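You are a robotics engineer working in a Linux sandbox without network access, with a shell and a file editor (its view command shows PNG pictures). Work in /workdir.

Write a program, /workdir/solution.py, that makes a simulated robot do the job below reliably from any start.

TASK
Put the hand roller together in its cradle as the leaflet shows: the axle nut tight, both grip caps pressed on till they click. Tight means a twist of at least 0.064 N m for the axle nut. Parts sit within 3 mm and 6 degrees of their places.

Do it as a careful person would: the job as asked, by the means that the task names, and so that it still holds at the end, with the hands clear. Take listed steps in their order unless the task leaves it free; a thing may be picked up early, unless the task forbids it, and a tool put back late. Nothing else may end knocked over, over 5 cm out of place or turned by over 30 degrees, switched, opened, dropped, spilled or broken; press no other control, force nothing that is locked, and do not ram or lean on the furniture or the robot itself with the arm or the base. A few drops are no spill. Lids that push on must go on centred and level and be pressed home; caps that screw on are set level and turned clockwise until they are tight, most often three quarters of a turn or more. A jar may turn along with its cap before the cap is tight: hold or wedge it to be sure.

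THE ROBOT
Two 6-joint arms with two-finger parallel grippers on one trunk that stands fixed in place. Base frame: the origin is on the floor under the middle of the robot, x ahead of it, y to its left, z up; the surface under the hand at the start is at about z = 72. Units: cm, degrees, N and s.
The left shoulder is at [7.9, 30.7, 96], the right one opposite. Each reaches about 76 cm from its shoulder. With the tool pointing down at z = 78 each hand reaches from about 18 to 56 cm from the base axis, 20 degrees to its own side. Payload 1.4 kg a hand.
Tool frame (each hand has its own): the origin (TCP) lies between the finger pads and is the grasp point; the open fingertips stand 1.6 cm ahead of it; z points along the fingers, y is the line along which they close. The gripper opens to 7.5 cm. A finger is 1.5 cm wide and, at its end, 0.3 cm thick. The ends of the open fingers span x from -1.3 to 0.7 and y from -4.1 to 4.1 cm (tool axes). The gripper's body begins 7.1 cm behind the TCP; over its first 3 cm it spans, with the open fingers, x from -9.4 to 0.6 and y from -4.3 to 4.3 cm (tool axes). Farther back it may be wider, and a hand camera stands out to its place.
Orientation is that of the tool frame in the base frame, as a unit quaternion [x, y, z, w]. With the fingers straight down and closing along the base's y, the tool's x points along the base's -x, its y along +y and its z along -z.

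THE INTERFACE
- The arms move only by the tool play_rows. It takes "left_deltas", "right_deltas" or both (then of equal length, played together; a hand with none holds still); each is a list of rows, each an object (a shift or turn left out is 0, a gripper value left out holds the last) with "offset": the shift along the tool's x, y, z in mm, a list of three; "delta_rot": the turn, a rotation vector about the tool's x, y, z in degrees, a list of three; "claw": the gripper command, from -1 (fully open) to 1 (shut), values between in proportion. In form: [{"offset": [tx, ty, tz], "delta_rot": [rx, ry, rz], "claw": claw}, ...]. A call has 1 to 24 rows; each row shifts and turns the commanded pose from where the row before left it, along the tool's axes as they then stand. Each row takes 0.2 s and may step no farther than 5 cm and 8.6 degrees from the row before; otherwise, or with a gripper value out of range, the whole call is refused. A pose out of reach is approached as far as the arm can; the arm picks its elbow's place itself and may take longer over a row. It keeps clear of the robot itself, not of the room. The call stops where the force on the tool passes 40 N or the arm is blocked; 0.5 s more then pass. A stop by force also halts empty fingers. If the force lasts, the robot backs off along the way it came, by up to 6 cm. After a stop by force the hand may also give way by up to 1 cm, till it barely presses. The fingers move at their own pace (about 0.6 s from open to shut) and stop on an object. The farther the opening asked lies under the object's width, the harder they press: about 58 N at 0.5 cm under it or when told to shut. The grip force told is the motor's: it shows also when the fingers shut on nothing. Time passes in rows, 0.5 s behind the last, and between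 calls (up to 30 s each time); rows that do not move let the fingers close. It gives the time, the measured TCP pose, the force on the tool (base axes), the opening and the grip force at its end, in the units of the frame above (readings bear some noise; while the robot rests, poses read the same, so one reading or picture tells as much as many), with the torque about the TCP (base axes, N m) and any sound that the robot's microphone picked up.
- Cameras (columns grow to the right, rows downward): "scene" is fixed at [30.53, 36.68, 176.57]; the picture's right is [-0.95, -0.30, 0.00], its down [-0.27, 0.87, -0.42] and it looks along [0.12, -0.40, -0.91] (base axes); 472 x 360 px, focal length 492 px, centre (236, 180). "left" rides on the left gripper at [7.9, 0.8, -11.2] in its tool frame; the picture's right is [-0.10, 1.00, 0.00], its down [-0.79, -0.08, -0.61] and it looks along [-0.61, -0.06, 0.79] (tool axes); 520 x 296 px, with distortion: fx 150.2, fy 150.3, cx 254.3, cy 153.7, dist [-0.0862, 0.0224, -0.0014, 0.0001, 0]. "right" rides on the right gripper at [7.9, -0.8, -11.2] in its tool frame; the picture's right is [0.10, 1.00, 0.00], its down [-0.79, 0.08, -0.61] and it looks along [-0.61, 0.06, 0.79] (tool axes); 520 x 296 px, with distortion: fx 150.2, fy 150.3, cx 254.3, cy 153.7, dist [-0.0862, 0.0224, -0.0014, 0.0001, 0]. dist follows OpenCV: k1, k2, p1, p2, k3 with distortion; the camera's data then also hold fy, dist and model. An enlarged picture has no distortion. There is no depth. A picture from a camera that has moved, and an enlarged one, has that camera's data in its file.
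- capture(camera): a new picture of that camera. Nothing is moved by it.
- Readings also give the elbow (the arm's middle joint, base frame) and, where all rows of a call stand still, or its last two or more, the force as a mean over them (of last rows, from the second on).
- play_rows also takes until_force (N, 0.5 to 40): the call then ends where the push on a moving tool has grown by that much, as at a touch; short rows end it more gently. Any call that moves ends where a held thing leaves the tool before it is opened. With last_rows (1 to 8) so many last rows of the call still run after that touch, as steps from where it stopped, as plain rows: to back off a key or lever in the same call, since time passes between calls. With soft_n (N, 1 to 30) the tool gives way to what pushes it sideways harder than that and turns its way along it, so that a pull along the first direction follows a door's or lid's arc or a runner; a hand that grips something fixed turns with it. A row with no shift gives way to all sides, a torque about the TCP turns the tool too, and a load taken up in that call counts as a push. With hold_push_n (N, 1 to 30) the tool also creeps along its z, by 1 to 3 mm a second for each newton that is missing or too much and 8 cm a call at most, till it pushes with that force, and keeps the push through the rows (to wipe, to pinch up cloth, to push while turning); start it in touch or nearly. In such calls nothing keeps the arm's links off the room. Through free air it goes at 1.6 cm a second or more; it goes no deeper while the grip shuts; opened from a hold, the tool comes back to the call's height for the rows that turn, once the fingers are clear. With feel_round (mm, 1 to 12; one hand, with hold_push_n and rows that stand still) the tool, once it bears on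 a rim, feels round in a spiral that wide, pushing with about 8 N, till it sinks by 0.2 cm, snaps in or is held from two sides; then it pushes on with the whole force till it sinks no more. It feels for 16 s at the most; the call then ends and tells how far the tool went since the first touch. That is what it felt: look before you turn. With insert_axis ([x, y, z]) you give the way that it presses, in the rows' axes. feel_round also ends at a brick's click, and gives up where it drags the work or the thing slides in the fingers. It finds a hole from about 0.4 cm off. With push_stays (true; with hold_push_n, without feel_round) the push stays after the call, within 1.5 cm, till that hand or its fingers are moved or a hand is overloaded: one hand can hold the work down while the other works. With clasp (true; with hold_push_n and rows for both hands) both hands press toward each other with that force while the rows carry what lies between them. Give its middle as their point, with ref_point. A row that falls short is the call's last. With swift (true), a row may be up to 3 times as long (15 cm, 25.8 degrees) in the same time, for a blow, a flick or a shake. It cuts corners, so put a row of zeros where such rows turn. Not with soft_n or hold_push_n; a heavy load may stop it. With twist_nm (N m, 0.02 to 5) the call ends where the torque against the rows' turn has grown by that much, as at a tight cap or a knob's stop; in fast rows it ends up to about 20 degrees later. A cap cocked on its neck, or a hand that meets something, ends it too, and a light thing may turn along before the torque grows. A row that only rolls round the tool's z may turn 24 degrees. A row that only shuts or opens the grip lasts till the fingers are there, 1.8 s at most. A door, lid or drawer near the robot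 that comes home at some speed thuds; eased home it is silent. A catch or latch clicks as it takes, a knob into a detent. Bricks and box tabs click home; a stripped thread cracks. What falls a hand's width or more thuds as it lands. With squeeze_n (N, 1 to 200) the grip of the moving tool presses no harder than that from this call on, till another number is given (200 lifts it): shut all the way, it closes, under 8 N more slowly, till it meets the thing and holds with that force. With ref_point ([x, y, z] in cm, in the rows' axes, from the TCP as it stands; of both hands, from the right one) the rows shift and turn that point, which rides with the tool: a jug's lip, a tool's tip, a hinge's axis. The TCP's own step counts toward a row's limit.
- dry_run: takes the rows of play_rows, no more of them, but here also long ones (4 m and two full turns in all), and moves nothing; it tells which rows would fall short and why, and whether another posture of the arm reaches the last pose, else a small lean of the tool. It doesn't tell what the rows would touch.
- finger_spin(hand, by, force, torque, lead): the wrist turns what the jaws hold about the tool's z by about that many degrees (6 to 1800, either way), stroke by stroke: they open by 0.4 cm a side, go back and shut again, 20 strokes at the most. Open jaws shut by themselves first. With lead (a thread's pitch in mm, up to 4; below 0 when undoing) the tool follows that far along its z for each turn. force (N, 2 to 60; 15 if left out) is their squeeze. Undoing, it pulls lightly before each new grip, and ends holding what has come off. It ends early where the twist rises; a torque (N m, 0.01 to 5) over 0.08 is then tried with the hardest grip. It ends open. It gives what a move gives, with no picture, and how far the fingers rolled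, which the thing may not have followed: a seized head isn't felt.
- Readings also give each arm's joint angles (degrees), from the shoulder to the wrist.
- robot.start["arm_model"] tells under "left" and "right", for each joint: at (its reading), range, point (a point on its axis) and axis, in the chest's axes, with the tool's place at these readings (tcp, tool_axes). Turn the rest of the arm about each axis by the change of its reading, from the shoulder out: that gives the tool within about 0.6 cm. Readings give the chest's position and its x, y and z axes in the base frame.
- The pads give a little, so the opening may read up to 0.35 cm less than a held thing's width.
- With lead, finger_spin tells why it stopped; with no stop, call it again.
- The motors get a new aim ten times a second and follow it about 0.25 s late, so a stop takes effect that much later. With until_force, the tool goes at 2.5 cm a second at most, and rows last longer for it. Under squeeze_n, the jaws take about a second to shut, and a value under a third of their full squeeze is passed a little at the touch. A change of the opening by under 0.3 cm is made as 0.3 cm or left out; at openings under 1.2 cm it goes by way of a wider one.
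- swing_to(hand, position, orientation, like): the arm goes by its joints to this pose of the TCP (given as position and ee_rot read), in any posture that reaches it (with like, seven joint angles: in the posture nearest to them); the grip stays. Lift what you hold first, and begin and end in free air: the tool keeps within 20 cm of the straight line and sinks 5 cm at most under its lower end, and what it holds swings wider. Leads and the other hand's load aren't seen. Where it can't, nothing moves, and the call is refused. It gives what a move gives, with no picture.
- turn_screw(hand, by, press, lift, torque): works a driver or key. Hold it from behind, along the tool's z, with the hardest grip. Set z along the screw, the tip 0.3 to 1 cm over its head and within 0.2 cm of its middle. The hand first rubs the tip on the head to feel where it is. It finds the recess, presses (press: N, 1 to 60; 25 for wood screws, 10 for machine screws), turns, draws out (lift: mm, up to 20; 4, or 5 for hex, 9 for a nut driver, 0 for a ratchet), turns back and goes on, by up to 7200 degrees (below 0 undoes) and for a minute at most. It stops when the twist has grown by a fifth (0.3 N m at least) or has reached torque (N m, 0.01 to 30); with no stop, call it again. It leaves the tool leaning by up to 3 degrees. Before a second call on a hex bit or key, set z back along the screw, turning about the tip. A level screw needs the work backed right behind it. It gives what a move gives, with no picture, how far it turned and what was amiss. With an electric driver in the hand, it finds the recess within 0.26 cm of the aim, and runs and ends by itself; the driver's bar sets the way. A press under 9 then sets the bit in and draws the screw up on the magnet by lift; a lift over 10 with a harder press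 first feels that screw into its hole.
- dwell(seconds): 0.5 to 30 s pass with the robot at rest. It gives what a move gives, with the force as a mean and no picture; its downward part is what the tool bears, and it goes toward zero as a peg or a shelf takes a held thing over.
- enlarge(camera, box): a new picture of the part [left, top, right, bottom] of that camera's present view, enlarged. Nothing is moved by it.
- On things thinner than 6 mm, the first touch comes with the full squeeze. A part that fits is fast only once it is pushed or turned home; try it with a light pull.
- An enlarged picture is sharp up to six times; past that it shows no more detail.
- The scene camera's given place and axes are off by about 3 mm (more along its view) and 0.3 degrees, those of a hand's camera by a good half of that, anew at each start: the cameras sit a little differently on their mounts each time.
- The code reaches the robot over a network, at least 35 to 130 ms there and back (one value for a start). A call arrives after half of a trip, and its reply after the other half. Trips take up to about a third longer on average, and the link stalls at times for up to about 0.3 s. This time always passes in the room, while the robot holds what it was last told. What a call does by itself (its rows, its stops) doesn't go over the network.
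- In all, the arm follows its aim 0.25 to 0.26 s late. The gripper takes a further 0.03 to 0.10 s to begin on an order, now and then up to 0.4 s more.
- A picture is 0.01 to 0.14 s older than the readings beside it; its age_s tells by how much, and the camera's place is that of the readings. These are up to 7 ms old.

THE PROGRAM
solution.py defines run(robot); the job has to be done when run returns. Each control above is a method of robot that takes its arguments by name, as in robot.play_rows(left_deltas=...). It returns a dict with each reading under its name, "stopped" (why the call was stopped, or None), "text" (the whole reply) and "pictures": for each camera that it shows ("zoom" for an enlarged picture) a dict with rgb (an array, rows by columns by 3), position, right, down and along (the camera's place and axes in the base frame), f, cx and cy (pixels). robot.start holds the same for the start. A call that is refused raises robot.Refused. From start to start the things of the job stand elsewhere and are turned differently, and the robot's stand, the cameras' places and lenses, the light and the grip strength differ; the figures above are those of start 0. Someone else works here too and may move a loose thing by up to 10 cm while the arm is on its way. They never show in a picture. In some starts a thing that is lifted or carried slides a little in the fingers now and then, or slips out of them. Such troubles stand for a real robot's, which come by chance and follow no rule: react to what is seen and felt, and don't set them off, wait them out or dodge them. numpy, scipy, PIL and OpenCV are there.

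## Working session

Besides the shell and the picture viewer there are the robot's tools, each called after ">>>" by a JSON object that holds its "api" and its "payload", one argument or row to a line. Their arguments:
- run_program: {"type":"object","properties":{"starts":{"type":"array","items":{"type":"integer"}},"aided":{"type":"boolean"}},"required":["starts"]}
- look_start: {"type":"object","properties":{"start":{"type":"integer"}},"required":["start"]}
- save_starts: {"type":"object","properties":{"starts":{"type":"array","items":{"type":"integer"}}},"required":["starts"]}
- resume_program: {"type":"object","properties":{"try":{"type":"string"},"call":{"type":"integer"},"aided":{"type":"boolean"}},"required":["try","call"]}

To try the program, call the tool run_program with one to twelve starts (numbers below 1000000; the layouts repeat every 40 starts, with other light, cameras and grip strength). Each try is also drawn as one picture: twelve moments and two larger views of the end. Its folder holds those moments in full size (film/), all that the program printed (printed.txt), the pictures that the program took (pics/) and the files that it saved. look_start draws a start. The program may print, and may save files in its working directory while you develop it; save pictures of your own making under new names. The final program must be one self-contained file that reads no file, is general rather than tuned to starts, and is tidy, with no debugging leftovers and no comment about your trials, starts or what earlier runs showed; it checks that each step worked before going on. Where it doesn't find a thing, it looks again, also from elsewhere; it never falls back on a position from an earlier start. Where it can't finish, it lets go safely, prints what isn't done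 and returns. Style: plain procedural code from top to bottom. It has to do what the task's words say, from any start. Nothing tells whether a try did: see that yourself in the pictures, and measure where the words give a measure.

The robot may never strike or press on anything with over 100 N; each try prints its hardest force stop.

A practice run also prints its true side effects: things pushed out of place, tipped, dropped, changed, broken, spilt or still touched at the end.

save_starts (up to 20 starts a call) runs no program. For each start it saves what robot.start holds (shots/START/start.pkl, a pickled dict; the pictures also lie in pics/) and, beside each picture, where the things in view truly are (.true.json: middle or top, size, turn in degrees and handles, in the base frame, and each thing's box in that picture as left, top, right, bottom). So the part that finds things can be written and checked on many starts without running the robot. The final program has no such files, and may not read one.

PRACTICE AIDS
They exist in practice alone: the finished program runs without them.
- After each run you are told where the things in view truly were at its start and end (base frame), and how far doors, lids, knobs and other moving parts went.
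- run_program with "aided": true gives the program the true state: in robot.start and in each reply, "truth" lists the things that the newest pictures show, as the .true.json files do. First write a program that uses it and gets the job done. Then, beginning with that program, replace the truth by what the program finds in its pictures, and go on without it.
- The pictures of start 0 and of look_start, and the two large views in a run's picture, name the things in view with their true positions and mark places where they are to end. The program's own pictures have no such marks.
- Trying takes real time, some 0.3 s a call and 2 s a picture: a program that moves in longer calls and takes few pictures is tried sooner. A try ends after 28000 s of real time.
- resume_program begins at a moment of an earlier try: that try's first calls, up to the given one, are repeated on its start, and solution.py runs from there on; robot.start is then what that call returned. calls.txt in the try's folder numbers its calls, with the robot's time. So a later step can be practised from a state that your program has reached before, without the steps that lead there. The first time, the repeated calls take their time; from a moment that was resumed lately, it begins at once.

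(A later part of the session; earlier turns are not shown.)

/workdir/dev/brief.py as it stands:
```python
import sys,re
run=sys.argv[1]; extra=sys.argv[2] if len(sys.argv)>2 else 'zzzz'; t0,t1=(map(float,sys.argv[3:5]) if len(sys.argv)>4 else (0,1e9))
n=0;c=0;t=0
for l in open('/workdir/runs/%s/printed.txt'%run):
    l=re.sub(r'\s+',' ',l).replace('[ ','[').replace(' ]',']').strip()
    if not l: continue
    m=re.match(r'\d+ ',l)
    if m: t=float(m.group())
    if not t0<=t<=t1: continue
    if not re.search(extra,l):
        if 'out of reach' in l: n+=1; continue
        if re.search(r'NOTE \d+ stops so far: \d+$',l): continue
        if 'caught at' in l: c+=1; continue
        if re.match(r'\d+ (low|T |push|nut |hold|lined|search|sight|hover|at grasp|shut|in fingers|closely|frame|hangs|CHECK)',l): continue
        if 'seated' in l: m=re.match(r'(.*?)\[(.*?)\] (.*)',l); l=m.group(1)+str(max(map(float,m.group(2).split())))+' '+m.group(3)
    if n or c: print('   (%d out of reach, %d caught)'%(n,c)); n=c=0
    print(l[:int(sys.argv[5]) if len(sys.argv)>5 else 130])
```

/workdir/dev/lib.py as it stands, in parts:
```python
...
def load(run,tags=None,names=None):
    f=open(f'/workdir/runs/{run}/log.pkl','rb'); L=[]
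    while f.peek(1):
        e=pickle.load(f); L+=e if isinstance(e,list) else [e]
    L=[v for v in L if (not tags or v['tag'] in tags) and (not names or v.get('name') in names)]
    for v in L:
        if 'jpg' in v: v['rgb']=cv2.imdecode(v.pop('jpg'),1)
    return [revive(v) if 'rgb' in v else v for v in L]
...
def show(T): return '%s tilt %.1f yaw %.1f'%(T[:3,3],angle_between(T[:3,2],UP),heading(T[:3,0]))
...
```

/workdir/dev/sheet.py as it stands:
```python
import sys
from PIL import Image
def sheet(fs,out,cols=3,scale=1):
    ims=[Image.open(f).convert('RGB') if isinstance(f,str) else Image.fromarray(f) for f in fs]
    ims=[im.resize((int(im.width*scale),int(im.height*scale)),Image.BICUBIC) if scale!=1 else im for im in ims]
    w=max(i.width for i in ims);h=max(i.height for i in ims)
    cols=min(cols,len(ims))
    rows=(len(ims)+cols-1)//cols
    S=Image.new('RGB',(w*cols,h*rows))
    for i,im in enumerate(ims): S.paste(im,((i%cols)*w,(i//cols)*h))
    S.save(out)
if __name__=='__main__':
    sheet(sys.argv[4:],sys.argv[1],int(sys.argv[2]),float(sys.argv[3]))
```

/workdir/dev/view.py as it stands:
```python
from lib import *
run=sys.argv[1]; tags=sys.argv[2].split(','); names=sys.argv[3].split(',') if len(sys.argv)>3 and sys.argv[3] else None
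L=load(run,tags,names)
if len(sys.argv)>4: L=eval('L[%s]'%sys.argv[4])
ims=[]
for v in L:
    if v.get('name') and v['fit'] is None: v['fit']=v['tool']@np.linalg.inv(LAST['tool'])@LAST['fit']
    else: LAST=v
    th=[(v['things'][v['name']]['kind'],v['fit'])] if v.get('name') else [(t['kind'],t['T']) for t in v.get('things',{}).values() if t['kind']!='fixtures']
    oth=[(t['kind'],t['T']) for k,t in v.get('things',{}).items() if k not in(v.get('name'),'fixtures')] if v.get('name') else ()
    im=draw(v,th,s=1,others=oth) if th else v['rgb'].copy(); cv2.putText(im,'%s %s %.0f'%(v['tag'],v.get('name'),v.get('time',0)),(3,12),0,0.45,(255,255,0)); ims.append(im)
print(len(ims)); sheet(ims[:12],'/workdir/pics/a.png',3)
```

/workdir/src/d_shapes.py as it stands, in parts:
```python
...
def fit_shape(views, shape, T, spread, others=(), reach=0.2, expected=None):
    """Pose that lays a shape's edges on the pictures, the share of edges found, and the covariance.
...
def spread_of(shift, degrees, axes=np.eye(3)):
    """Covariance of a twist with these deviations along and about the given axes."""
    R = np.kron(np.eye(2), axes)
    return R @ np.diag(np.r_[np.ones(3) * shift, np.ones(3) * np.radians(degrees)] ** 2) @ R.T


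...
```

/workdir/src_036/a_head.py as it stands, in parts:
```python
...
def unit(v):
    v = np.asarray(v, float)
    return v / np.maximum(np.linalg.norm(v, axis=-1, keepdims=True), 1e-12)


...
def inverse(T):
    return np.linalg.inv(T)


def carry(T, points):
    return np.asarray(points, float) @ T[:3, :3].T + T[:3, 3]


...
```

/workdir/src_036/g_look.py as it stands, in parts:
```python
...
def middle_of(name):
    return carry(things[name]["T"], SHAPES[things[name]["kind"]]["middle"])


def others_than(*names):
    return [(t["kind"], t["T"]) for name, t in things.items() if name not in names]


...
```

```bash
cd /workdir; for r in 3 43 6 9; do echo == $r; python3 dev/brief.py 038_start$r 'closely|caught' | cut -c1-125 | head -44; done
```

```text
== 3
18 boot [57.56 2.74 72.6]
110 closely grip 0.83 [-4.92 -35.43 0.03] tilt 0.1 yaw 134.9 -> [-4.92 -35.43 0.] tilt 0.0 yaw 134.9
110 PLAN grip True right -18.86 [0.5 -0.5 -0.71] [0.26 0.7 -0.66] [5.47 -5.22 5.92]
183 seated grip 0.95 [-0.05 0.02 0.04 0.07 0.02 0.01]
192 closely arm 0.89 [-15.13 -2.53 0.04] tilt 0.1 yaw 94.0 -> [-15.13 -2.53 0.] tilt 0.0 yaw 94.0
Trying again: the arm cannot be brought to its place
203 closely arm 0.89 [-15.13 -2.53 0.05] tilt 0.1 yaw 94.0 -> [-15.13 -2.52 0.] tilt 0.0 yaw 94.0
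Trying again: the arm cannot be brought to its place
214 closely arm 0.89 [-15.11 -2.54 0.01] tilt 0.1 yaw 94.0 -> [-15.12 -2.54 0.] tilt 0.0 yaw 94.0
Trying again: the arm cannot be brought to its place
226 closely arm 0.88 [-15.13 -2.53 0.02] tilt 0.2 yaw 94.0 -> [-15.13 -2.53 0.] tilt 0.0 yaw 94.0
Trying again: the arm cannot be brought to its place
236 closely arm 0.91 [-15.12 -2.53 0.02] tilt 0.1 yaw 94.0 -> [-15.12 -2.53 0.] tilt 0.0 yaw 94.0
Trying again: the arm cannot be brought to its place
248 closely arm 0.88 [-15.11 -2.53 -0.] tilt 0.1 yaw 94.0 -> [-15.11 -2.53 0.] tilt 0.0 yaw 94.0
Trying again: the arm cannot be brought to its place
258 closely arm 0.89 [-15.12 -2.53 0.02] tilt 0.2 yaw 94.0 -> [-15.13 -2.53 0.] tilt 0.0 yaw 94.0
Trying again: the arm cannot be brought to its place
Giving up: the arm could not be fitted
Not done: lower bush, core, sleeve, upper bush, arm, nut, near cap, far cap
REAL 252 CPU 33 MEM 354
== 43
21 boot [57.79 2.85 72.6]
105 closely grip 0.91 [-4.93 -35.42 0.01] tilt 0.1 yaw 135.0 -> [-4.93 -35.42 0.] tilt 0.0 yaw 135.0
105 PLAN grip True right -19.18 [0.5 -0.5 -0.71] [0.25 0.71 -0.66] [5.49 -5.22 5.92]
176 seated grip 0.92 [0.04 -0. -0.01 -0. -0. 0.02]
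185 closely arm 0.91 [-15.13 -2.54 0.03] tilt 0.2 yaw 93.9 -> [-15.13 -2.53 0.] tilt 0.0 yaw 93.9
Trying again: the arm cannot be brought to its place
197 closely arm 0.90 [-15.14 -2.54 0.04] tilt 0.2 yaw 93.9 -> [-15.13 -2.54 0.] tilt 0.0 yaw 93.9
Trying again: the arm cannot be brought to its place
208 closely arm 0.91 [-15.17 -2.54 0.08] tilt 0.3 yaw 93.9 -> [-15.17 -2.53 0.] tilt 0.0 yaw 93.9
Trying again: the arm cannot be brought to its place
219 closely arm 0.90 [-15.12 -2.54 0.03] tilt 0.1 yaw 94.0 -> [-15.12 -2.53 0.] tilt 0.0 yaw 94.0
Trying again: the arm cannot be brought to its place
230 closely arm 0.91 [-15.13 -2.54 0.02] tilt 0.2 yaw 93.9 -> [-15.13 -2.53 0.] tilt 0.0 yaw 93.9
Trying again: the arm cannot be brought to its place
241 closely arm 0.89 [-15.13 -2.54 0.03] tilt 0.2 yaw 93.9 -> [-15.13 -2.53 0.] tilt 0.0 yaw 93.9
Trying again: the arm cannot be brought to its place
252 closely arm 0.91 [-15.14 -2.53 0.03] tilt 0.2 yaw 93.9 -> [-15.13 -2.53 0.] tilt 0.0 yaw 93.9
Trying again: the arm cannot be brought to its place
Giving up: the arm could not be fitted
Not done: lower bush, core, sleeve, upper bush, arm, nut, near cap, far cap
REAL 264 CPU 40 MEM 370
== 6
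19 boot [57.31 -2.05 72.6]
97 closely grip 0.88 [-16.92 -14.52 -0.09] tilt 14.5 yaw 99.4 -> [-16.92 -14.52 -0.09] tilt 14.5 yaw 99.4
97 PLAN grip True right -15.67 [0.06 0.7 -0.71] [0.21 0.71 -0.67] [5.43 -5.23 5.87]
146 seated grip 0.95 [0.02 -0.03 -0. -0.02 -0.03 0.01]
154 closely arm 0.88 [-3.92 -4.58 1.49] tilt 6.9 yaw 134.6 -> [-3.92 -4.58 1.49] tilt 6.9 yaw 134.6
154 PLAN arm False left -11.75 [0.27 -0.38 -0.88] [0.37 0.1 -0.92] [3.44 16.99 -0.]
213 closely arm 0.96 [3.54 17.09 0.03] tilt 0.2 yaw -165.0 -> [3.54 17.09 0.] tilt 0.0 yaw -165.0
213 PLAN arm False left -11.75 [0.37 0.1 -0.92] [0.37 0.1 -0.92] [3.44 16.99 -0.]
255 closely arm 0.96 [3.44 16.91 0.02] tilt 0.2 yaw -165.2 -> [3.44 16.91 0.] tilt 0.0 yaw -165.2
255 PLAN arm False left -11.75 [0.37 0.1 -0.92] [0.37 0.1 -0.92] [3.44 16.99 -0.]
301 closely arm 0.96 [3.49 17.02 0.03] tilt 0.1 yaw -165.2 -> [3.49 17.02 0.] tilt 0.0 yaw -165.2
301 PLAN arm False left -11.75 [0.37 0.1 -0.92] [0.37 0.1 -0.92] [3.44 16.99 -0.]
340 closely arm 0.95 [3.54 16.87 0.03] tilt 0.2 yaw -165.2 -> [3.54 16.87 0.] tilt 0.0 yaw -165.2
340 PLAN arm False left -11.75 [0.37 0.1 -0.92] [0.37 0.1 -0.92] [3.44 16.99 -0.]
Trying again: the arm cannot be gripped as it has to be
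385 closely arm 0.96 [3.5 16.86 0.02] tilt 0.2 yaw -165.2 -> [3.5 16.86 0.] tilt 0.0 yaw -165.2
385 PLAN arm False left -12.05 [0.37 0.1 -0.92] [0.37 0.1 -0.92] [3.44 16.99 -0.]
407 NOTE 354 stopped in row 1 (left hand): the held thing left the tool; the commanded pose is now the measured one
Trying again: the arm has slipped out of the fingers
431 seated arm 0.22 [0.17 0.08 0.91 0.22 0.1 0.88 0.23 0.1 0.84]
492 closely arm 0.96 [3.15 17.25 0.04] tilt 0.1 yaw -164.5 -> [3.15 17.25 0.] tilt 0.0 yaw -164.5
492 PLAN arm False left -12.33 [0.25 0.07 -0.97] [-0. -0.26 -0.97] [-4. 7.3 0.]
539 closely arm 0.89 [-4.02 7.14 0.02] tilt 0.1 yaw 89.7 -> [-4.02 7.14 0.] tilt 0.0 yaw 89.7
539 PLAN arm False left -9.73 [-0. -0.13 -0.99] [0.09 -0.83 -0.55] [-11.07 11.64 1.35]
584 closely arm 0.82 [-11.42 12.68 0.88] tilt 86.6 yaw 12.3 -> [-11.42 12.68 0.9] tilt 86.3 yaw 12.3
584 PLAN arm True left -2.03 [0.36 0.14 -0.92] [0.92 -0.38 0.] [5.49 6.02 6.71]
605 NOTE 504 stopped in row 4 (left hand): the held thing left the tool; the commanded pose is now the measured one
Trying again: the arm has slipped out of the fingers
628 seated arm 0.26 [-0.11 -0.01 1.1 -0.22 -0.02 1.12 -0.28 -0.02 1.14]
695 closely arm 0.86 [-11.71 13.1 0.88] tilt 86.6 yaw 11.6 -> [-11.71 13.1 0.9] tilt 86.3 yaw 11.6
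695 PLAN arm True left -3.54 [0.36 0.14 -0.92] [0.92 -0.38 0.] [5.49 6.02 6.71]
778 seated arm 0.82 [0.07 -0.01 0.07 0. 0.01 0.03 -0.05 0.01 -0.01]
Not done: lower bush, core, sleeve, upper bush, nut, near cap, far cap
REAL 738 CPU 90 MEM 384
== 9
17 boot [57.42 -2.14 72.6]
95 closely grip 0.63 [1.41 -33.83 -0.25] tilt 0.9 yaw 149.6 -> [1.41 -33.83 -0.25] tilt 0.9 yaw 149.6
Trying again: the grip cannot be brought to its place
108 closely grip 0.97 [1.18 -33.73 0.] tilt 0.0 yaw 149.8 -> [1.18 -33.73 0.] tilt 0.0 yaw 149.8
108 PLAN grip True right -20.85 [0.61 -0.36 -0.71] [0.25 0.71 -0.66] [5.48 -5.23 5.94]
179 seated grip 0.95 [0.06 0.03 -0.03 0.03 0.03 0.]
189 closely arm 0.91 [-1.75 5.87 -0.36] tilt 4.4 yaw -110.0 -> [-1.75 5.87 -0.36] tilt 4.4 yaw -110.0
189 PLAN arm False right -10.94 [0.22 0.61 -0.76] [0.53 0.75 -0.39] [7.07 -16.64 1.35]
213 NOTE 179 stopped in row 4 (right hand): the held thing left the tool; the commanded pose is now the measured one
Trying again: the arm has slipped out of the fingers
226 seated arm 0.24 [0.18 -0.04 1.11 -0.45 -0.12 1.41 -0.75 -0.11 1.66]
287 closely arm 0.83 [-2.17 5.94 -0.4] tilt 4.6 yaw -109.8 -> [-2.17 5.94 -0.4] tilt 4.6 yaw -109.8
287 PLAN arm False right -11.32 [0.19 0.51 -0.84] [0.77 0.52 -0.37] [7.83 -30.54 1.28]
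356 closely arm 0.84 [7.89 -30.91 0.93] tilt 86.7 yaw 163.9 -> [7.89 -30.91 0.9] tilt 86.3 yaw 163.9
356 PLAN arm True right -2.04 [0.35 -0.16 -0.92] [0.92 0.38 -0.] [5.5 5.94 6.74]
379 NOTE 299 stopped in row 4 (right hand): the held thing left the tool; the commanded pose is now the measured one
Trying again: the right hand did not get there (stopped in row 4 (right hand): the held thing left the tool; the commanded po
392 seated arm 0.26 [-0.21 -0.05 1.41 0.25 0.01 1.29 0.42 0.01 1.18]
465 closely arm 0.78 [6.94 -32.04 0.92] tilt 86.4 yaw 157.8 -> [6.94 -32.04 0.9] tilt 86.3 yaw 157.8
465 PLAN arm True right -2.27 [0.44 -0.24 -0.86] [0.87 0.5 -0.] [5.5 5.94 6.75]
519 caught at [0.06 -0.01] [0. 0.] [0.05 0.03 1.38] [0.27 -0.12 1.41 0.25 -0.13 1.43 0.18 -0.13 1.45]
555 seated arm 0.86 [-0.13 -0.01 0.05 -0.06 -0. 0.03 -0.01 -0. 0.01]
Not done: lower bush, core, sleeve, upper bush, nut, near cap, far cap
REAL 549 CPU 74 MEM 383
```

```bash
cd /workdir; python3 dev/brief.py 038_start6 . 395 409 120 | head -12;  python3 dev/brief.py 038_start6 . 596 607 120 | head -12; python3 dev/brief.py 038_start9 . 205 215 120 | head; python3 dev/brief.py 038_start9 . 370 381 120 | head -14;  for r in 8 46; do echo == $r; python3 dev/brief.py 038_start$r 'closely|caught' | cut -c1-125 | head -50; done
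```

```text
402 at grasp [-0.72 -0.17 0.61 0.01 0.01 -0.02] [-7.2 4.3 0.3]
405 shut 1.72 58.10 [-1. 0.5 1.5]
405 in fingers 0.93 [-0.7 1.49 0.36 0.02 -0.02 0.11] [-2.79 0.08 4.22]
406 T side arm [-4.11 15.25 1.7] -165.00 0
407 NOTE 354 stopped in row 1 (left hand): the held thing left the tool; the commanded pose is now the measured one
Trying again: the arm has slipped out of the fingers
408 CHECKPOINT arm 355
601 at grasp [-0.62 -0.17 -0.19 -0.04 0.02 -0.] [-2.8 0.8 1.4]
603 T side arm [-4.01 16.05 1.] 12.00 87
603 shut 0.26 57.60 [-3.9 1.5 0.2]
603 in fingers 0.81 [0.04 0.12 0.31 -0.07 -0.02 -0.02] [10.37 -0.13 -3.05]
605 NOTE 504 stopped in row 4 (left hand): the held thing left the tool; the commanded pose is now the measured one
605 T side arm [-4.31 16.35 1.] 12.00 86
Trying again: the arm has slipped out of the fingers
605 CHECKPOINT arm 505
210 at grasp [-0.47 -0.57 0.23 0.01 0.01 -0.01] [1.2 -0.2 0.1]
212 shut 1.71 56.00 [-0.6 -0.8 -0.2]
212 in fingers 0.96 [0.09 -0.32 0.13 0. 0. -0.02] [-0.63 0.03 5.3]
213 NOTE 179 stopped in row 4 (right hand): the held thing left the tool; the commanded pose is now the measured one
213 T side arm [-4.62 -0.96 1.9] -110.00 5
Trying again: the arm has slipped out of the fingers
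213 CHECKPOINT arm 179
372 at grasp [-0.09 -0.16 -0.76 0.01 0.03 -0.01] [1.6 -0.5 -1.3]
374 shut 0.24 56.60 [-1. 1. -0.7]
374 in fingers 0.82 [0.09 -0.39 0.01 0.02 0.01 -0.01] [-10.47 0.14 5.41]
376 T side arm [-0.32 -30.26 3.4] 164.00 86
377 T side arm [-0.02 -30.26 4.] 164.00 86
377 T side arm [0.08 -30.26 4.1] 164.00 86
377 hold 1 0.84 [0.16 -0.04 -0.33] [0.02 0. -0.01] 0.24
379 NOTE 299 stopped in row 4 (right hand): the held thing left the tool; the commanded pose is now the measured one
379 T side arm [-0.72 -30.56 1.] 158.00 86
Trying again: the right hand did not get there (stopped in row 4 (right hand): the held thing left the tool; the command
379 CHECKPOINT arm 299
== 8
17 boot [57.4 -7.55 72.6]
98 closely grip 0.89 [-12.41 -14.92 -0.02] tilt 0.2 yaw 149.7 -> [-12.41 -14.92 0.] tilt 0.0 yaw 149.7
98 PLAN grip True right -12.56 [0.61 -0.36 -0.71] [0.16 0.7 -0.69] [5.48 -5.23 5.93]
155 seated grip 0.92 [0.01 -0.02 -0. -0.04 -0.02 -0.01]
163 closely arm 0.82 [-15. -1.62 1.48] tilt 5.3 yaw 13.5 -> [-15. -1.62 1.48] tilt 5.3 yaw 13.5
163 PLAN arm False right -7.76 [0.03 0.03 -1.] [0.81 0.35 -0.46] [-8.55 17.95 1.28]
211 closely arm 0.79 [-9.19 17.58 0.93] tilt 86.6 yaw 103.4 -> [-9.2 17.58 0.9] tilt 86.3 yaw 103.4
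211 PLAN arm True left -1.31 [-0.06 -0.01 -1.] [1. 0. -0.] [5.48 5.96 6.7]
271 caught at [0.02 -0.09] [0. 0.] [-0.04 -0.11 1.46] [0.05 0.02 1.52 0.07 -0.01 1.58 0.08 -0. 1.62]
304 caught at [-0.02 0.07] [0.01 0.09] [0.07 -0.1 1.42] [0.24 0.06 1.55 0.28 0.06 1.55 0.28 0.06 1.55]
318 caught at [0.09 -0.07] [0.08 0.08] [0.06 -0.08 1.54] [0.04 0.08 1.61 0.2 0.06 1.67 0.29 0.06 1.72]
336 caught at [-0.03 -0.06] [-0.1 0.01] [0.05 -0.11 1.59] [0.18 -0.04 1.61 0.1 -0.06 1.65 0.03 -0.06 1.68]
348 caught at [0.08 0.2] [0.09 0.17] [0.05 -0.05 1.56] [0.18 0.18 1.62 0.29 0.16 1.67 0.34 0.16 1.7]
356 caught at [0.09 0.22] [0.11 0.11] [0.09 -0. 1.57] [0.28 0.13 1.63 0.3 0.14 1.61 0.29 0.14 1.59]
370 caught at [-0.06 -0.16] [-0.15 -0.05] [0.03 -0.1 1.63] [-0.15 -0.1 1.65 -0.03 -0.11 1.69 0.04 -0.11 1.73]
382 caught at [0.16 0.11] [0.1 0.1] [0.14 0.14 1.69] [0.29 0.17 1.62 0.27 0.15 1.67 0.22 0.15 1.72]
393 caught at [-0.17 0.07] [-0.16 0.01] [0.05 -0.15 1.58] [-0.05 -0.06 1.62 0.01 -0.07 1.67 0.01 -0.07 1.71]
408 caught at [-0.19 -0.21] [-0.18 -0.06] [0.07 -0.14 1.62] [-0.06 -0.13 1.62 -0. -0.14 1.66 0.02 -0.14 1.69]
421 caught at [0.06 0.13] [0.03 0.07] [0.08 -0.13 1.63] [0.02 -0.04 1.62 0.17 -0.06 1.67 0.26 -0.06 1.7]
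434 caught at [-0.18 -0.13] [-0.16 -0.01] [0.08 -0.16 1.5] [0.05 -0.09 1.59 0.02 -0.09 1.58 -0.05 -0.09 1.57]
473 caught at [0.16 -0.01] [0.13 0.05] [0.06 -0.18 1.62] [0.17 -0.13 1.62 0.19 -0.13 1.62 0.19 -0.13 1.61]
486 caught at [-0.11 0.04] [-0.07 0.06] [0.01 -0.14 1.61] [-0.01 -0.04 1.59 0.04 -0.06 1.63 0.06 -0.05 1.67]
Trying again: the arm does not go on
524 closely arm 0.82 [-6.36 19.04 0.92] tilt 86.3 yaw 119.2 -> [-6.36 19.04 0.9] tilt 86.3 yaw 119.2
524 PLAN arm True left -1.52 [-0.12 0.08 -0.99] [0.99 -0.13 -0.] [5.48 5.96 6.7]
566 caught at [-0.03 0.01] [0. 0.] [-0.12 -0.1 0.9] [0.04 -0.07 0.9 -0.02 -0.1 0.95 -0.06 -0.1 1.]
591 caught at [0.06 0.04] [0.08 0.01] [0.14 -0.09 1.41] [0.41 0. 1.51 0.44 -0. 1.52 0.42 -0. 1.54]
600 caught at [-0.03 -0.07] [-0.06 -0.09] [0.05 -0.12 1.99] [-0.11 -0.19 2.03 0.03 -0.2 2.06 0.12 -0.2 2.09]
610 caught at [0.16 0.16] [0.12 0.09] [0.11 0.03 1.36] [0.39 0.18 1.5 0.38 0.19 1.46 0.35 0.19 1.43]
624 caught at [-0.16 -0.2] [-0.14 -0.11] [0.01 -0.1 1.34] [-0.01 -0.14 1.4 0.02 -0.15 1.42 0.04 -0.15 1.43]
641 caught at [-0.08 -0.08] [-0.14 -0.03] [0.08 -0.09 1.39] [0.05 -0.05 1.54 0.12 -0.03 1.49 0.11 -0.03 1.44]
649 caught at [0.03 -0.17] [0.11 -0.02] [-0.08 -0.09 1.52] [0.07 -0.14 1.6 0.11 -0.12 1.56 0.14 -0.12 1.52]
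677 caught at [0.12 -0.03] [0.12 0.04] [0.03 -0.07 1.42] [0.3 -0. 1.52 0.27 0.01 1.5 0.22 0.01 1.49]
707 caught at [0. 0.23] [-0.02 0.15] [0.08 -0.05 1.45] [0.13 0.22 1.54 0.19 0.21 1.55 0.21 0.21 1.56]
719 caught at [-0.18 -0.11] [-0.16 0.04] [-0.06 -0.15 1.53] [-0.14 -0.08 1.56 -0.1 -0.09 1.6 -0.11 -0.09 1.63]
741 caught at [-0.06 0.08] [-0.1 0.11] [0.12 -0.03 1.53] [-0.05 0.18 1.56 0.11 0.17 1.6 0.22 0.17 1.62]
751 caught at [0.24 0.08] [0.2 0.09] [0.08 -0.08 1.52] [0.46 0.1 1.56 0.42 0.09 1.59 0.36 0.09 1.62]
765 caught at [-0.26 0.03] [-0.21 0.05] [0.08 -0.13 1.58] [-0.08 0.03 1.58 -0.03 0.01 1.64 -0.02 0.01 1.69]
777 caught at [0.08 0.18] [0.08 0.13] [0.04 -0.06 1.52] [0.17 0.11 1.57 0.21 0.1 1.6 0.21 0.1 1.63]
Trying again: the arm does not go on
814 closely arm 0.82 [-6.39 18.86 0.91] tilt 86.3 yaw 119.1 -> [-6.39 18.86 0.9] tilt 86.3 yaw 119.1
814 PLAN arm True left -1.55 [0.01 -0.15 -0.99] [0.99 0.13 -0.] [5.48 5.96 6.7]
Traceback (most recent call last):
File "/workdir/src/e_move.py", line 102, in follow
reply = play(hand, path)
File "/workdir/src/b_arm.py", line 162, in play
reply = take_in(world["robot"].play_rows(**{hand + "_deltas": rows}, **options))
File "/workdir/src/b_arm.py", line 122, in take_in
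dbg_reply(reply)
~~~~~~~~~^^^^^^^
== 46
24 boot [57.36 -2.04 72.6]
103 closely grip 0.93 [-16.83 -14.51 -0.08] tilt 16.7 yaw 99.4 -> [-16.83 -14.51 -0.08] tilt 16.7 yaw 99.4
103 PLAN grip True right -15.80 [0.09 0.7 -0.71] [0.21 0.71 -0.68] [5.48 -5.22 5.93]
155 seated grip 0.93 [0.05 0.04 -0.01 -0.01 0.04 0.]
163 closely arm 0.85 [-3.91 -4.58 1.48] tilt 6.9 yaw 134.6 -> [-3.91 -4.58 1.48] tilt 6.9 yaw 134.6
163 PLAN arm False left -11.74 [0.27 -0.38 -0.88] [0.37 0.1 -0.92] [3.44 16.99 -0.]
223 closely arm 0.96 [3.69 16.97 0.04] tilt 0.2 yaw -165.1 -> [3.69 16.97 0.] tilt 0.0 yaw -165.1
223 PLAN arm False left -11.74 [0.37 0.1 -0.92] [0.37 0.1 -0.92] [3.44 16.99 -0.]
259 closely arm 0.97 [3.68 16.95 0.03] tilt 0.2 yaw -165.2 -> [3.68 16.95 0.] tilt 0.0 yaw -165.2
259 PLAN arm False left -11.74 [0.37 0.1 -0.92] [0.37 0.1 -0.92] [3.44 16.99 -0.]
297 closely arm 0.96 [3.57 16.93 0.03] tilt 0.1 yaw -165.1 -> [3.56 16.93 0.] tilt 0.0 yaw -165.1
297 PLAN arm False left -11.74 [0.37 0.1 -0.92] [0.37 0.1 -0.92] [3.44 16.99 -0.]
344 closely arm 0.96 [3.55 16.84 0.03] tilt 0.2 yaw -165.2 -> [3.54 16.84 0.] tilt 0.0 yaw -165.2
344 PLAN arm False left -11.74 [0.37 0.1 -0.92] [0.37 0.1 -0.92] [3.44 16.99 -0.]
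Trying again: the arm cannot be gripped as it has to be
385 closely arm 0.96 [3.61 16.99 0.03] tilt 0.2 yaw -165.0 -> [3.61 17. 0.] tilt 0.0 yaw -165.0
385 PLAN arm False left -12.04 [0.37 0.1 -0.92] [0.37 0.1 -0.92] [3.44 16.99 -0.]
429 closely arm 0.97 [3.72 16.94 0.04] tilt 0.2 yaw -164.9 -> [3.71 16.94 0.] tilt 0.0 yaw -164.9
429 PLAN arm False left -12.04 [0.37 0.1 -0.92] [0.37 0.1 -0.92] [3.44 16.99 -0.]
473 closely arm 0.96 [3.55 17.02 0.04] tilt 0.1 yaw -165.0 -> [3.55 17.02 0.] tilt 0.0 yaw -165.0
473 PLAN arm False left -12.04 [0.37 0.1 -0.92] [0.37 0.1 -0.92] [3.44 16.99 -0.]
519 closely arm 0.96 [3.43 16.97 0.03] tilt 0.2 yaw -165.2 -> [3.43 16.97 0.] tilt 0.0 yaw -165.2
519 PLAN arm False left -12.04 [0.37 0.1 -0.92] [0.37 0.1 -0.92] [3.44 16.99 -0.]
565 closely arm 0.96 [3.53 16.94 0.04] tilt 0.2 yaw -165.0 -> [3.53 16.94 0.] tilt 0.0 yaw -165.0
565 PLAN arm False left -12.04 [0.37 0.1 -0.92] [0.37 0.1 -0.92] [3.44 16.99 -0.]
Trying again: the arm cannot be gripped as it has to be
611 closely arm 0.96 [3.52 16.9 0.04] tilt 0.2 yaw -165.2 -> [3.51 16.9 0.] tilt 0.0 yaw -165.2
611 PLAN arm False left -12.04 [0.48 0.13 -0.87] [0.48 0.13 -0.87] [3.44 16.99 -0.]
652 closely arm 0.96 [3.33 16.98 0.03] tilt 0.2 yaw -165.3 -> [3.33 16.98 0.] tilt 0.0 yaw -165.3
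652 PLAN arm False left -12.04 [0.48 0.13 -0.87] [0.48 0.13 -0.87] [3.44 16.99 -0.]
693 closely arm 0.97 [3.69 16.88 0.03] tilt 0.2 yaw -165.2 -> [3.68 16.88 0.] tilt 0.0 yaw -165.2
693 PLAN arm False left -12.04 [0.48 0.13 -0.87] [0.48 0.13 -0.87] [3.44 16.99 -0.]
739 closely arm 0.96 [3.66 16.88 0.04] tilt 0.2 yaw -165.1 -> [3.65 16.88 0.] tilt 0.0 yaw -165.1
739 PLAN arm False left -12.04 [0.48 0.13 -0.87] [0.48 0.13 -0.87] [3.44 16.99 -0.]
782 closely arm 0.96 [3.67 16.93 0.03] tilt 0.1 yaw -165.1 -> [3.67 16.93 0.] tilt 0.0 yaw -165.1
782 PLAN arm False left -12.04 [0.48 0.13 -0.87] [0.48 0.13 -0.87] [3.44 16.99 -0.]
Trying again: the arm cannot be gripped as it has to be
828 closely arm 0.96 [3.46 16.94 0.03] tilt 0.2 yaw -165.2 -> [3.46 16.94 0.] tilt 0.0 yaw -165.2
828 PLAN arm False left -12.34 [0.48 0.13 -0.87] [0.48 0.13 -0.87] [3.44 16.99 0.]
878 closely arm 0.97 [3.62 16.96 0.04] tilt 0.1 yaw -165.4 -> [3.62 16.96 0.] tilt 0.0 yaw -165.4
878 PLAN arm False left -12.34 [0.48 0.13 -0.87] [0.48 0.13 -0.87] [3.44 16.99 0.]
Traceback (most recent call last):
File "/workdir/src/e_move.py", line 118, in glide
return play(hand, line(arms[hand]["read"], read_of(hand, goal), step, 4), **options)
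File "/workdir/src/b_arm.py", line 162, in play
reply = take_in(world["robot"].play_rows(**{hand + "_deltas": rows}, **options))
File "/workdir/src/b_arm.py", line 122, in take_in
dbg_reply(reply)
~~~~~~~~~^^^^^^^
File "/workdir/dev/lib.py", line 51, in dbg_reply
```

```bash
cd /workdir; python3 dev/brief.py 038_start8 'hold|low|lined|frame|T ' 236 340 150 | head -75; cd dev; python3 view.py 038_start8 hold arm 2:11
```

```text
240 T side arm [-12.8 25.35 3.2] 103.00 84
241 T side arm [-12.4 25.25 4.] 103.00 85
241 hold 1 0.80 [-0.37 -0.02 -0.12] [0.74 1.09 0.04] 0.24
247 T side arm [8.4 6.95 19.4] -168.00 84
251 T side arm [6.7 -0.85 10.6] -89.00 2
257 hold 1 0.98 [1.89 -0.5 -0.91] [-0.05 -0.91 0.05] 0.24
258 T side arm [6.6 -0.75 10.] -89.00 1
258 low 2.70 lag 0.00 [6.74 2.65 8.21 3.4 9.55 3.44] [-8.2 8.9 6.9] 0.24
259 T side arm [6.4 -0.75 9.5] -89.00 1
259 low 2.24 lag 0.14 [4.95 1.49 6.15 2.03 7.25 2.05] [-0.5 1.6 0.8] 0.24
260 T side arm [6.1 -0.85 9.1] -89.00 1
260 low 1.91 lag 0.05 [2.01 0.4 3.08 0.8 3.95 0.81] [6.3 -4.7 -5.5] 0.24
260 T side arm [5.8 -0.85 8.8] -89.00 0
262 T side arm [5.7 -0.85 8.8] -90.00 1
263 T side arm [5.7 -0.85 8.9] -90.00 0
264 T side arm [5.7 -0.95 8.9] -90.00 0
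265 T side arm [5.8 -0.95 8.8] -90.00 1
265 lined up [0.04 0.08]
265 T side arm [5.9 -1.05 9.2] -90.00 0
265 low 1.88 lag -0.15 [0.92 -1.11 0.79 -1.23 0.81 -1.22] [-1.9 2.7 0.8] 0.24
266 T side arm [5.9 -1.05 9.3] -90.00 0
266 low 1.98 lag 0.16 [0.49 -1.14 0.74 -1.35 0.72 -1.34] [-1.1 0.8 0.5] 0.24
267 T side arm [5.9 -1.15 9.2] -90.00 1
267 low 1.86 lag 0.23 [0.84 -1.61 1.14 -1.87 1.12 -1.87] [-3.2 3.4 0.7] 0.24
268 T side arm [5.9 -1.05 8.9] -90.00 0
268 low 1.64 lag 0.22 [0.64 -1.55 0.69 -1.67 0.6 -1.67] [-1.5 2.4 1.8] 0.24
269 T side arm [5.8 -1.05 8.8] -90.00 0
269 low 1.53 lag 0.30 [0.14 -0.76 0.23 -1.03 0.25 -1.03] [1.3 -1.6 -1.4] 0.24
270 low 1.51 lag 0.48 [0. -1.12 0.05 -1.34 -0. -1.34] [-0.5 -0.9 -1.3] 0.24
270 low 1.44 lag 0.61 [-0.28 -1.01 -0.26 -1.23 -0.36 -1.23] [-0.3 1.2 2.5] 0.24
271 low 1.46 lag 0.83 [-0.38 -0.91 -0.37 -1.13 -0.46 -1.13] [-0.5 0.5 1.5] 0.24
271 hold 1 0.95 [-1.05 -1.13 1.06] [0.01 -0.15 0.02] 0.24
   (0 out of reach, 1 caught)
272 T side arm [5.6 -0.85 8.7] -90.00 1
272 hold 1 0.91 [0.81 0.39 -0.97] [-0.36 0.27 -0.31] 0.24
274 T side arm [5.7 -0.95 9.] -90.00 1
275 T side arm [5.8 -1.05 9.2] -90.00 1
276 T side arm [5.8 -0.95 9.2] -90.00 1
277 T side arm [5.9 -0.95 9.3] -89.00 0
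278 T side arm [5.9 -0.95 9.2] -89.00 0
279 T side arm [5.7 -0.85 8.7] -90.00 1
280 T side arm [5.8 -0.75 8.7] -90.00 1
281 T side arm [5.8 -0.85 8.7] -90.00 1
282 T side arm [6. -0.85 9.2] -89.00 0
284 T side arm [5.9 -0.75 8.9] -89.00 1
285 T side arm [5.8 -0.75 8.8] -90.00 1
286 T side arm [5.9 -0.85 9.] -90.00 0
287 T side arm [5.9 -0.85 9.1] -90.00 0
290 T side arm [5.8 -0.95 9.] -90.00 0
296 T side arm [5.9 -0.85 9.3] -89.00 1
296 lined up [0.06 0.26]
297 low 2.15 lag -0.19 [-0.16 0.4 0.37 0.23 0.65 0.23] [7.6 -7.5 -7.4] 0.24
298 low 1.99 lag 0.00 [-0.44 -0.57 -0.15 -0.7 -0.06 -0.7] [-2.3 2. 0.6] 0.24
299 T side arm [5.9 -0.95 9.1] -89.00 1
299 low 1.83 lag 0.03 [-0.46 -0.69 -0.22 -0.89 -0.16 -0.88] [-2.8 1.8 1.5] 0.24
299 T side arm [5.9 -0.95 9.] -89.00 1
299 low 1.82 lag 0.23 [-0.27 -0.77 0.06 -0.93 0.17 -0.93] [2.9 -4. -3.5] 0.24
300 T side arm [5.9 -0.85 8.8] -89.00 1
300 low 1.49 lag 0.10 [-0.61 -0.2 -0.26 -0.22 -0.05 -0.22] [-7.8 6.6 4.6] 0.24
301 T side arm [5.9 -0.95 8.8] -90.00 1
301 low 1.43 lag 0.24 [0.25 -0.86 0.09 -1.07 -0.14 -1.06] [-4.2 4. 4.9] 0.24
302 T side arm [5.9 -0.95 8.7] -90.00 1
302 low 1.45 lag 0.45 [0.14 -0.21 0.35 -0.26 0.41 -0.26] [-1.6 2.2 2.5] 0.24
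303 T side arm [6. -0.95 8.7] -90.00 1
303 low 1.44 lag 0.64 [0.24 -0.57 0.27 -0.68 0.18 -0.68] [-1.7 2.9 1.7] 0.24
304 low 1.42 lag 0.83 [0.68 -0.91 0.71 -1.08 0.56 -1.08] [-2.2 1.6 2.2] 0.24
304 hold 1 0.93 [-0.69 -1.24 1.88] [0.55 -0.09 0.36] 0.24
   (0 out of reach, 1 caught)
305 hold 1 0.92 [1.43 0.2 -1.31] [0.1 0.36 -0.36] 0.24
306 T side arm [5.9 -0.75 8.7] -89.00 1
306 T side arm [5.9 -0.65 8.7] -89.00 1
307 T side arm [6. -0.65 8.7] -89.00 1
308 T side arm [6.1 -0.65 9.] -89.00 1
309 T side arm [6. -0.75 9.] -89.00 1
311 lined up [0.01 0.02]
9
```

View /workdir/pics/a.png

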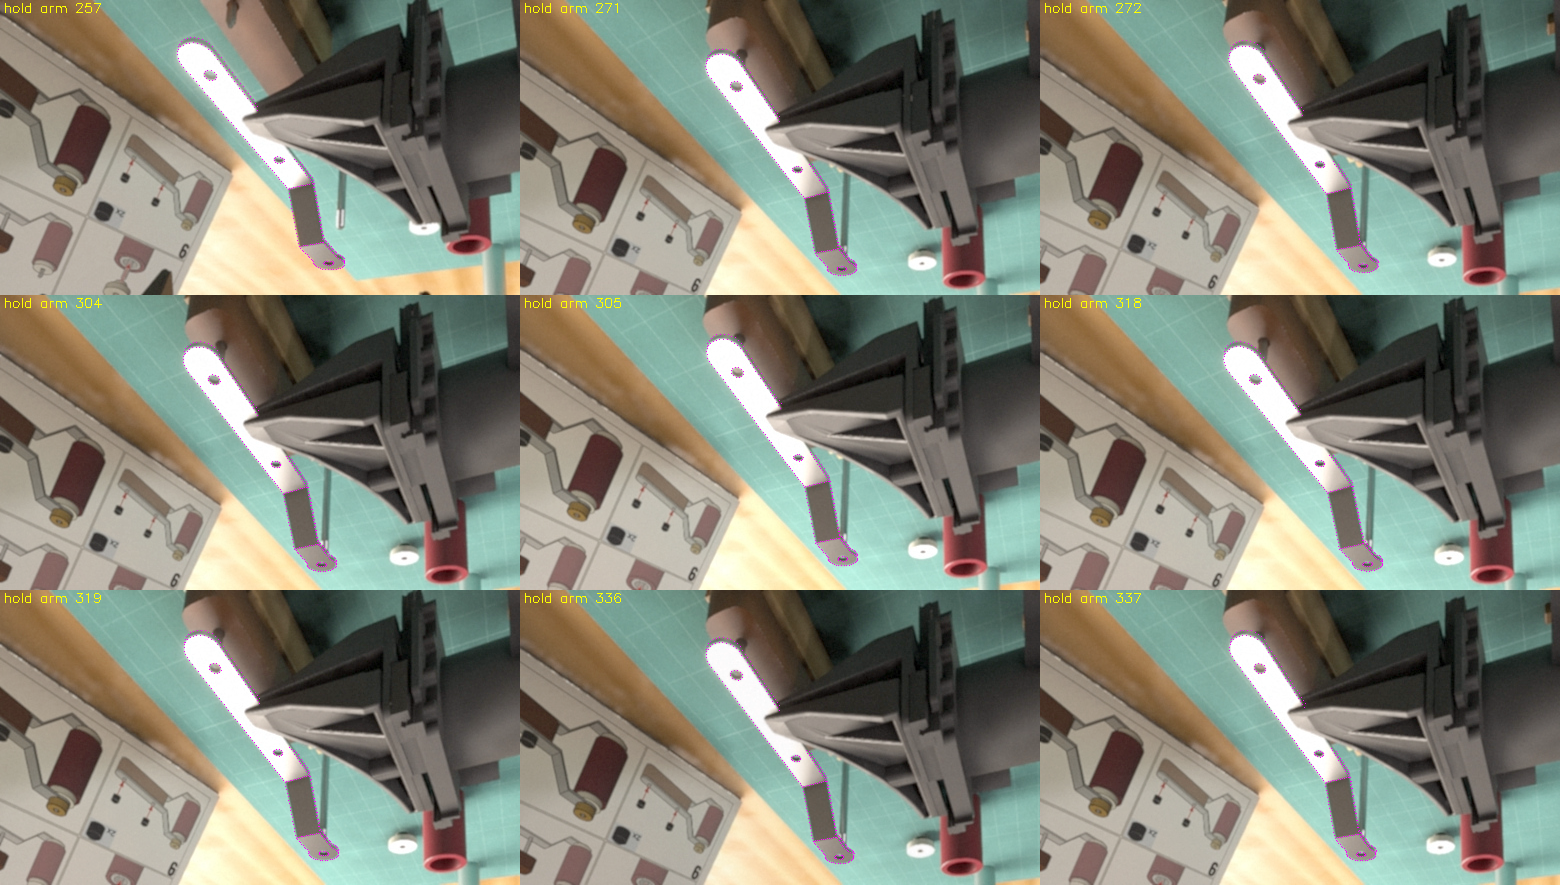

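```bash
cd /workdir/dev; cat > t_w.py <<'EOF'
from lib import *
run=sys.argv[1]
L=[v for v in load(run,['hold'],['arm']) if 'hand' in v['things']]
ims=[]
for v in L[:int(sys.argv[2])]:
    th=v['things']; things.clear(); things.update(th); things['arm']['T']=v['fit']
    F=th['frame']['T']; ray=unit(middle_of('arm')-v['T'][:3,3])
    G,s,c=fit_shape([v],SHAPES['frame'],F,spread_of((0.2,.2,0.001),0.001),others_than('frame','fixtures'),0.3)
    H,s2,c=fit_shape([v],SHAPES['grip'],th['grip']['T'],spread_of((0.2,.2,0.001),0.001),others_than('grip','fixtures'),0.3)
    hold=inverse(th['hand']['T'])@v['fit']
    print('%.0f'%v['time'],'cam',v['T'][:3,3],'ray',ray,'frame',(G-F)[:2,3],'%.2f'%s,'grip',(H-th['grip']['T'])[:2,3],'%.2f'%s2,'hold y %.2f'%carry(hold,[11.2,0,.15])[1],carry(hold,[11.2,0,.15])[[0,2]],'mid',middle_of('arm'))
print(show(F))
EOF
python3 t_w.py 038_start8 8;  python3 t_w.py 038_start9 4; python3 t_w.py 038_start6 3; grep -E "T roller|T wooden| frame " ../runs/038_start8/printed.txt | head -30 | tail -12; grep -c . ../runs/038_start8/printed.txt; python3 - <<'EOF'
import sys; sys.path.insert(0,'/workdir/dev')
from lib import *
for r in ('038_start8','038_start9','038_start6'):
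    e=load(r,['end'])[0]; L=np.array(e['looks']); t={'038_start8':(245,258),'038_start9':(490,515),'038_start6':(720,745)}[r]
    print(L[(L[:,0]>t[0])&(L[:,0]<t[1])])
EOF
```

```text
257 cam [ -7.03 -24.14  27.36] ray [ 0.43  0.73 -0.54] frame [-0.02 -0.05] 0.87 grip [ 0.01 -0.  ] 1.00 hold y -0.03 [0.2  1.14] mid [ 6.49 -1.49 10.64]
271 cam [ -7.   -24.13  27.35] ray [ 0.4   0.71 -0.58] frame [-0.08 -0.06] 1.00 grip [-0.04 -0.02] 0.83 hold y -0.14 [0.09 1.25] mid [ 5.57 -1.73  8.89]
272 cam [ -7.   -24.13  27.35] ray [ 0.39  0.71 -0.58] frame [-0.03  0.04] 1.00 grip [-0.04 -0.02] 0.81 hold y -0.12 [0.18 1.13] mid [ 5.32 -1.68  8.91]
304 cam [ -7.01 -24.08  27.32] ray [ 0.4   0.71 -0.58] frame [-0.01 -0.05] 0.98 grip [-0.01 -0.05] 0.70 hold y -0.22 [0.1  1.34] mid [ 5.76 -1.67  8.87]
305 cam [ -7.01 -24.08  27.32] ray [ 0.4   0.71 -0.58] frame [ 0.03 -0.01] 0.95 grip [-0.01 -0.06] 0.78 hold y -0.22 [0.26 1.19] mid [ 5.51 -1.65  8.94]
318 cam [ -7.   -24.05  27.29] ray [ 0.4   0.71 -0.58] frame [-0.05 -0.03] 0.98 grip [-0.03  0.  ] 0.73 hold y -0.32 [0.18 1.24] mid [ 5.68 -1.66  8.98]
319 cam [ -7.   -24.05  27.29] ray [ 0.4   0.71 -0.58] frame [-0.02  0.01] 1.00 grip [-0.04 -0.01] 0.71 hold y -0.31 [0.29 1.12] mid [ 5.47 -1.64  8.99]
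336 cam [ -7.01 -24.05  27.27] ray [ 0.4   0.71 -0.58] frame [-0.    0.01] 0.98 grip [-0.04 -0.04] 0.83 hold y -0.35 [0.23 1.27] mid [ 5.61 -1.78  8.96]
[5.47 5.95 0.  ] tilt 0.1 yaw -89.8
501 cam [-16.39  11.05  27.47] ray [ 0.72 -0.43 -0.54] frame [-0.1   0.04] 0.93 grip [-0.   -0.04] 1.00 hold y 0.01 [0.12 1.12] mid [ 6.07 -2.31 10.76]
519 cam [-16.42  11.07  27.38] ray [ 0.7  -0.41 -0.59] frame [-0.02  0.04] 0.92 grip [-0.03  0.  ] 0.81 hold y -0.08 [0.34 1.17] mid [ 5.72 -1.89  8.77]
520 cam [-16.42  11.08  27.38] ray [ 0.7  -0.41 -0.59] frame [-0.02  0.03] 0.97 grip [-0.03 -0.01] 0.94 hold y -0.06 [0.33 1.17] mid [ 5.54 -2.    8.84]
532 cam [-16.42  11.07  27.35] ray [ 0.69 -0.4  -0.6 ] frame [-0.    0.01] 0.79 grip [-0.01 -0.  ] 0.84 hold y -0.09 [0.33 1.23] mid [ 5.46 -1.76  8.13]
[5.47 5.95 0.05] tilt 0.2 yaw -90.0
729 cam [ -7.69 -24.56  27.41] ray [ 0.44  0.73 -0.53] frame [-0.03 -0.05] 0.85 grip [ 0.   -0.01] 0.92 hold y 0.01 [-0.11  1.12] mid [ 6.01 -1.8  10.75]
748 cam [ -7.64 -24.51  27.42] ray [ 0.4   0.7  -0.59] frame [0.02 0.08] 0.86 grip [-0.03  0.03] 0.64 hold y 0.07 [0.09 1.15] mid [ 5.54 -1.61  8.02]
[5.51 6.02 0.01] tilt 0.1 yaw -89.8
  133       T wooden grip [ 5.4  -4.65  8.3 ] 90.00 13
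  134       T wooden grip [ 5.3  -4.65  8.2 ] 90.00 13
  136       T wooden grip [ 5.4  -4.65  8.2 ] 90.00 13
  136       T wooden grip [ 5.4  -4.65  8.1 ] 90.00 13
  137       T wooden grip [ 5.3  -4.75  7.7 ] 90.00 13
  138       T wooden grip [ 5.3  -4.75  7.6 ] 90.00 13
  139       T wooden grip [ 5.4  -4.75  7.6 ] 90.00 13
  140       T wooden grip [ 5.4  -4.65  7.6 ] 90.00 13
  141       T wooden grip [ 5.4  -4.65  7.3 ] 90.00 13
  142       T wooden grip [ 5.4  -4.65  7.2 ] 90.00 13
  142       T wooden grip [ 5.4  -4.65  7.1 ] 90.00 13
  144       T wooden grip [ 5.6  -4.65  4.5 ] 90.00 0
1917
[[251.3    8.8    1.76   0.65   1.1   -0.36   0.12]
 [256.6   -0.08   0.19   1.11   0.26   0.08  -0.03]]
[[493.9    2.9    0.19   3.62  -0.66  -0.25   0.34]
 [501.2    0.8   -0.69  -0.74   0.46  -0.22  -0.23]]
[[723.5    1.65  -0.94   0.6    0.76  -0.2   -0.34]
 [728.8   -0.2   -0.17   0.53   0.12   0.08   0.01]]
```

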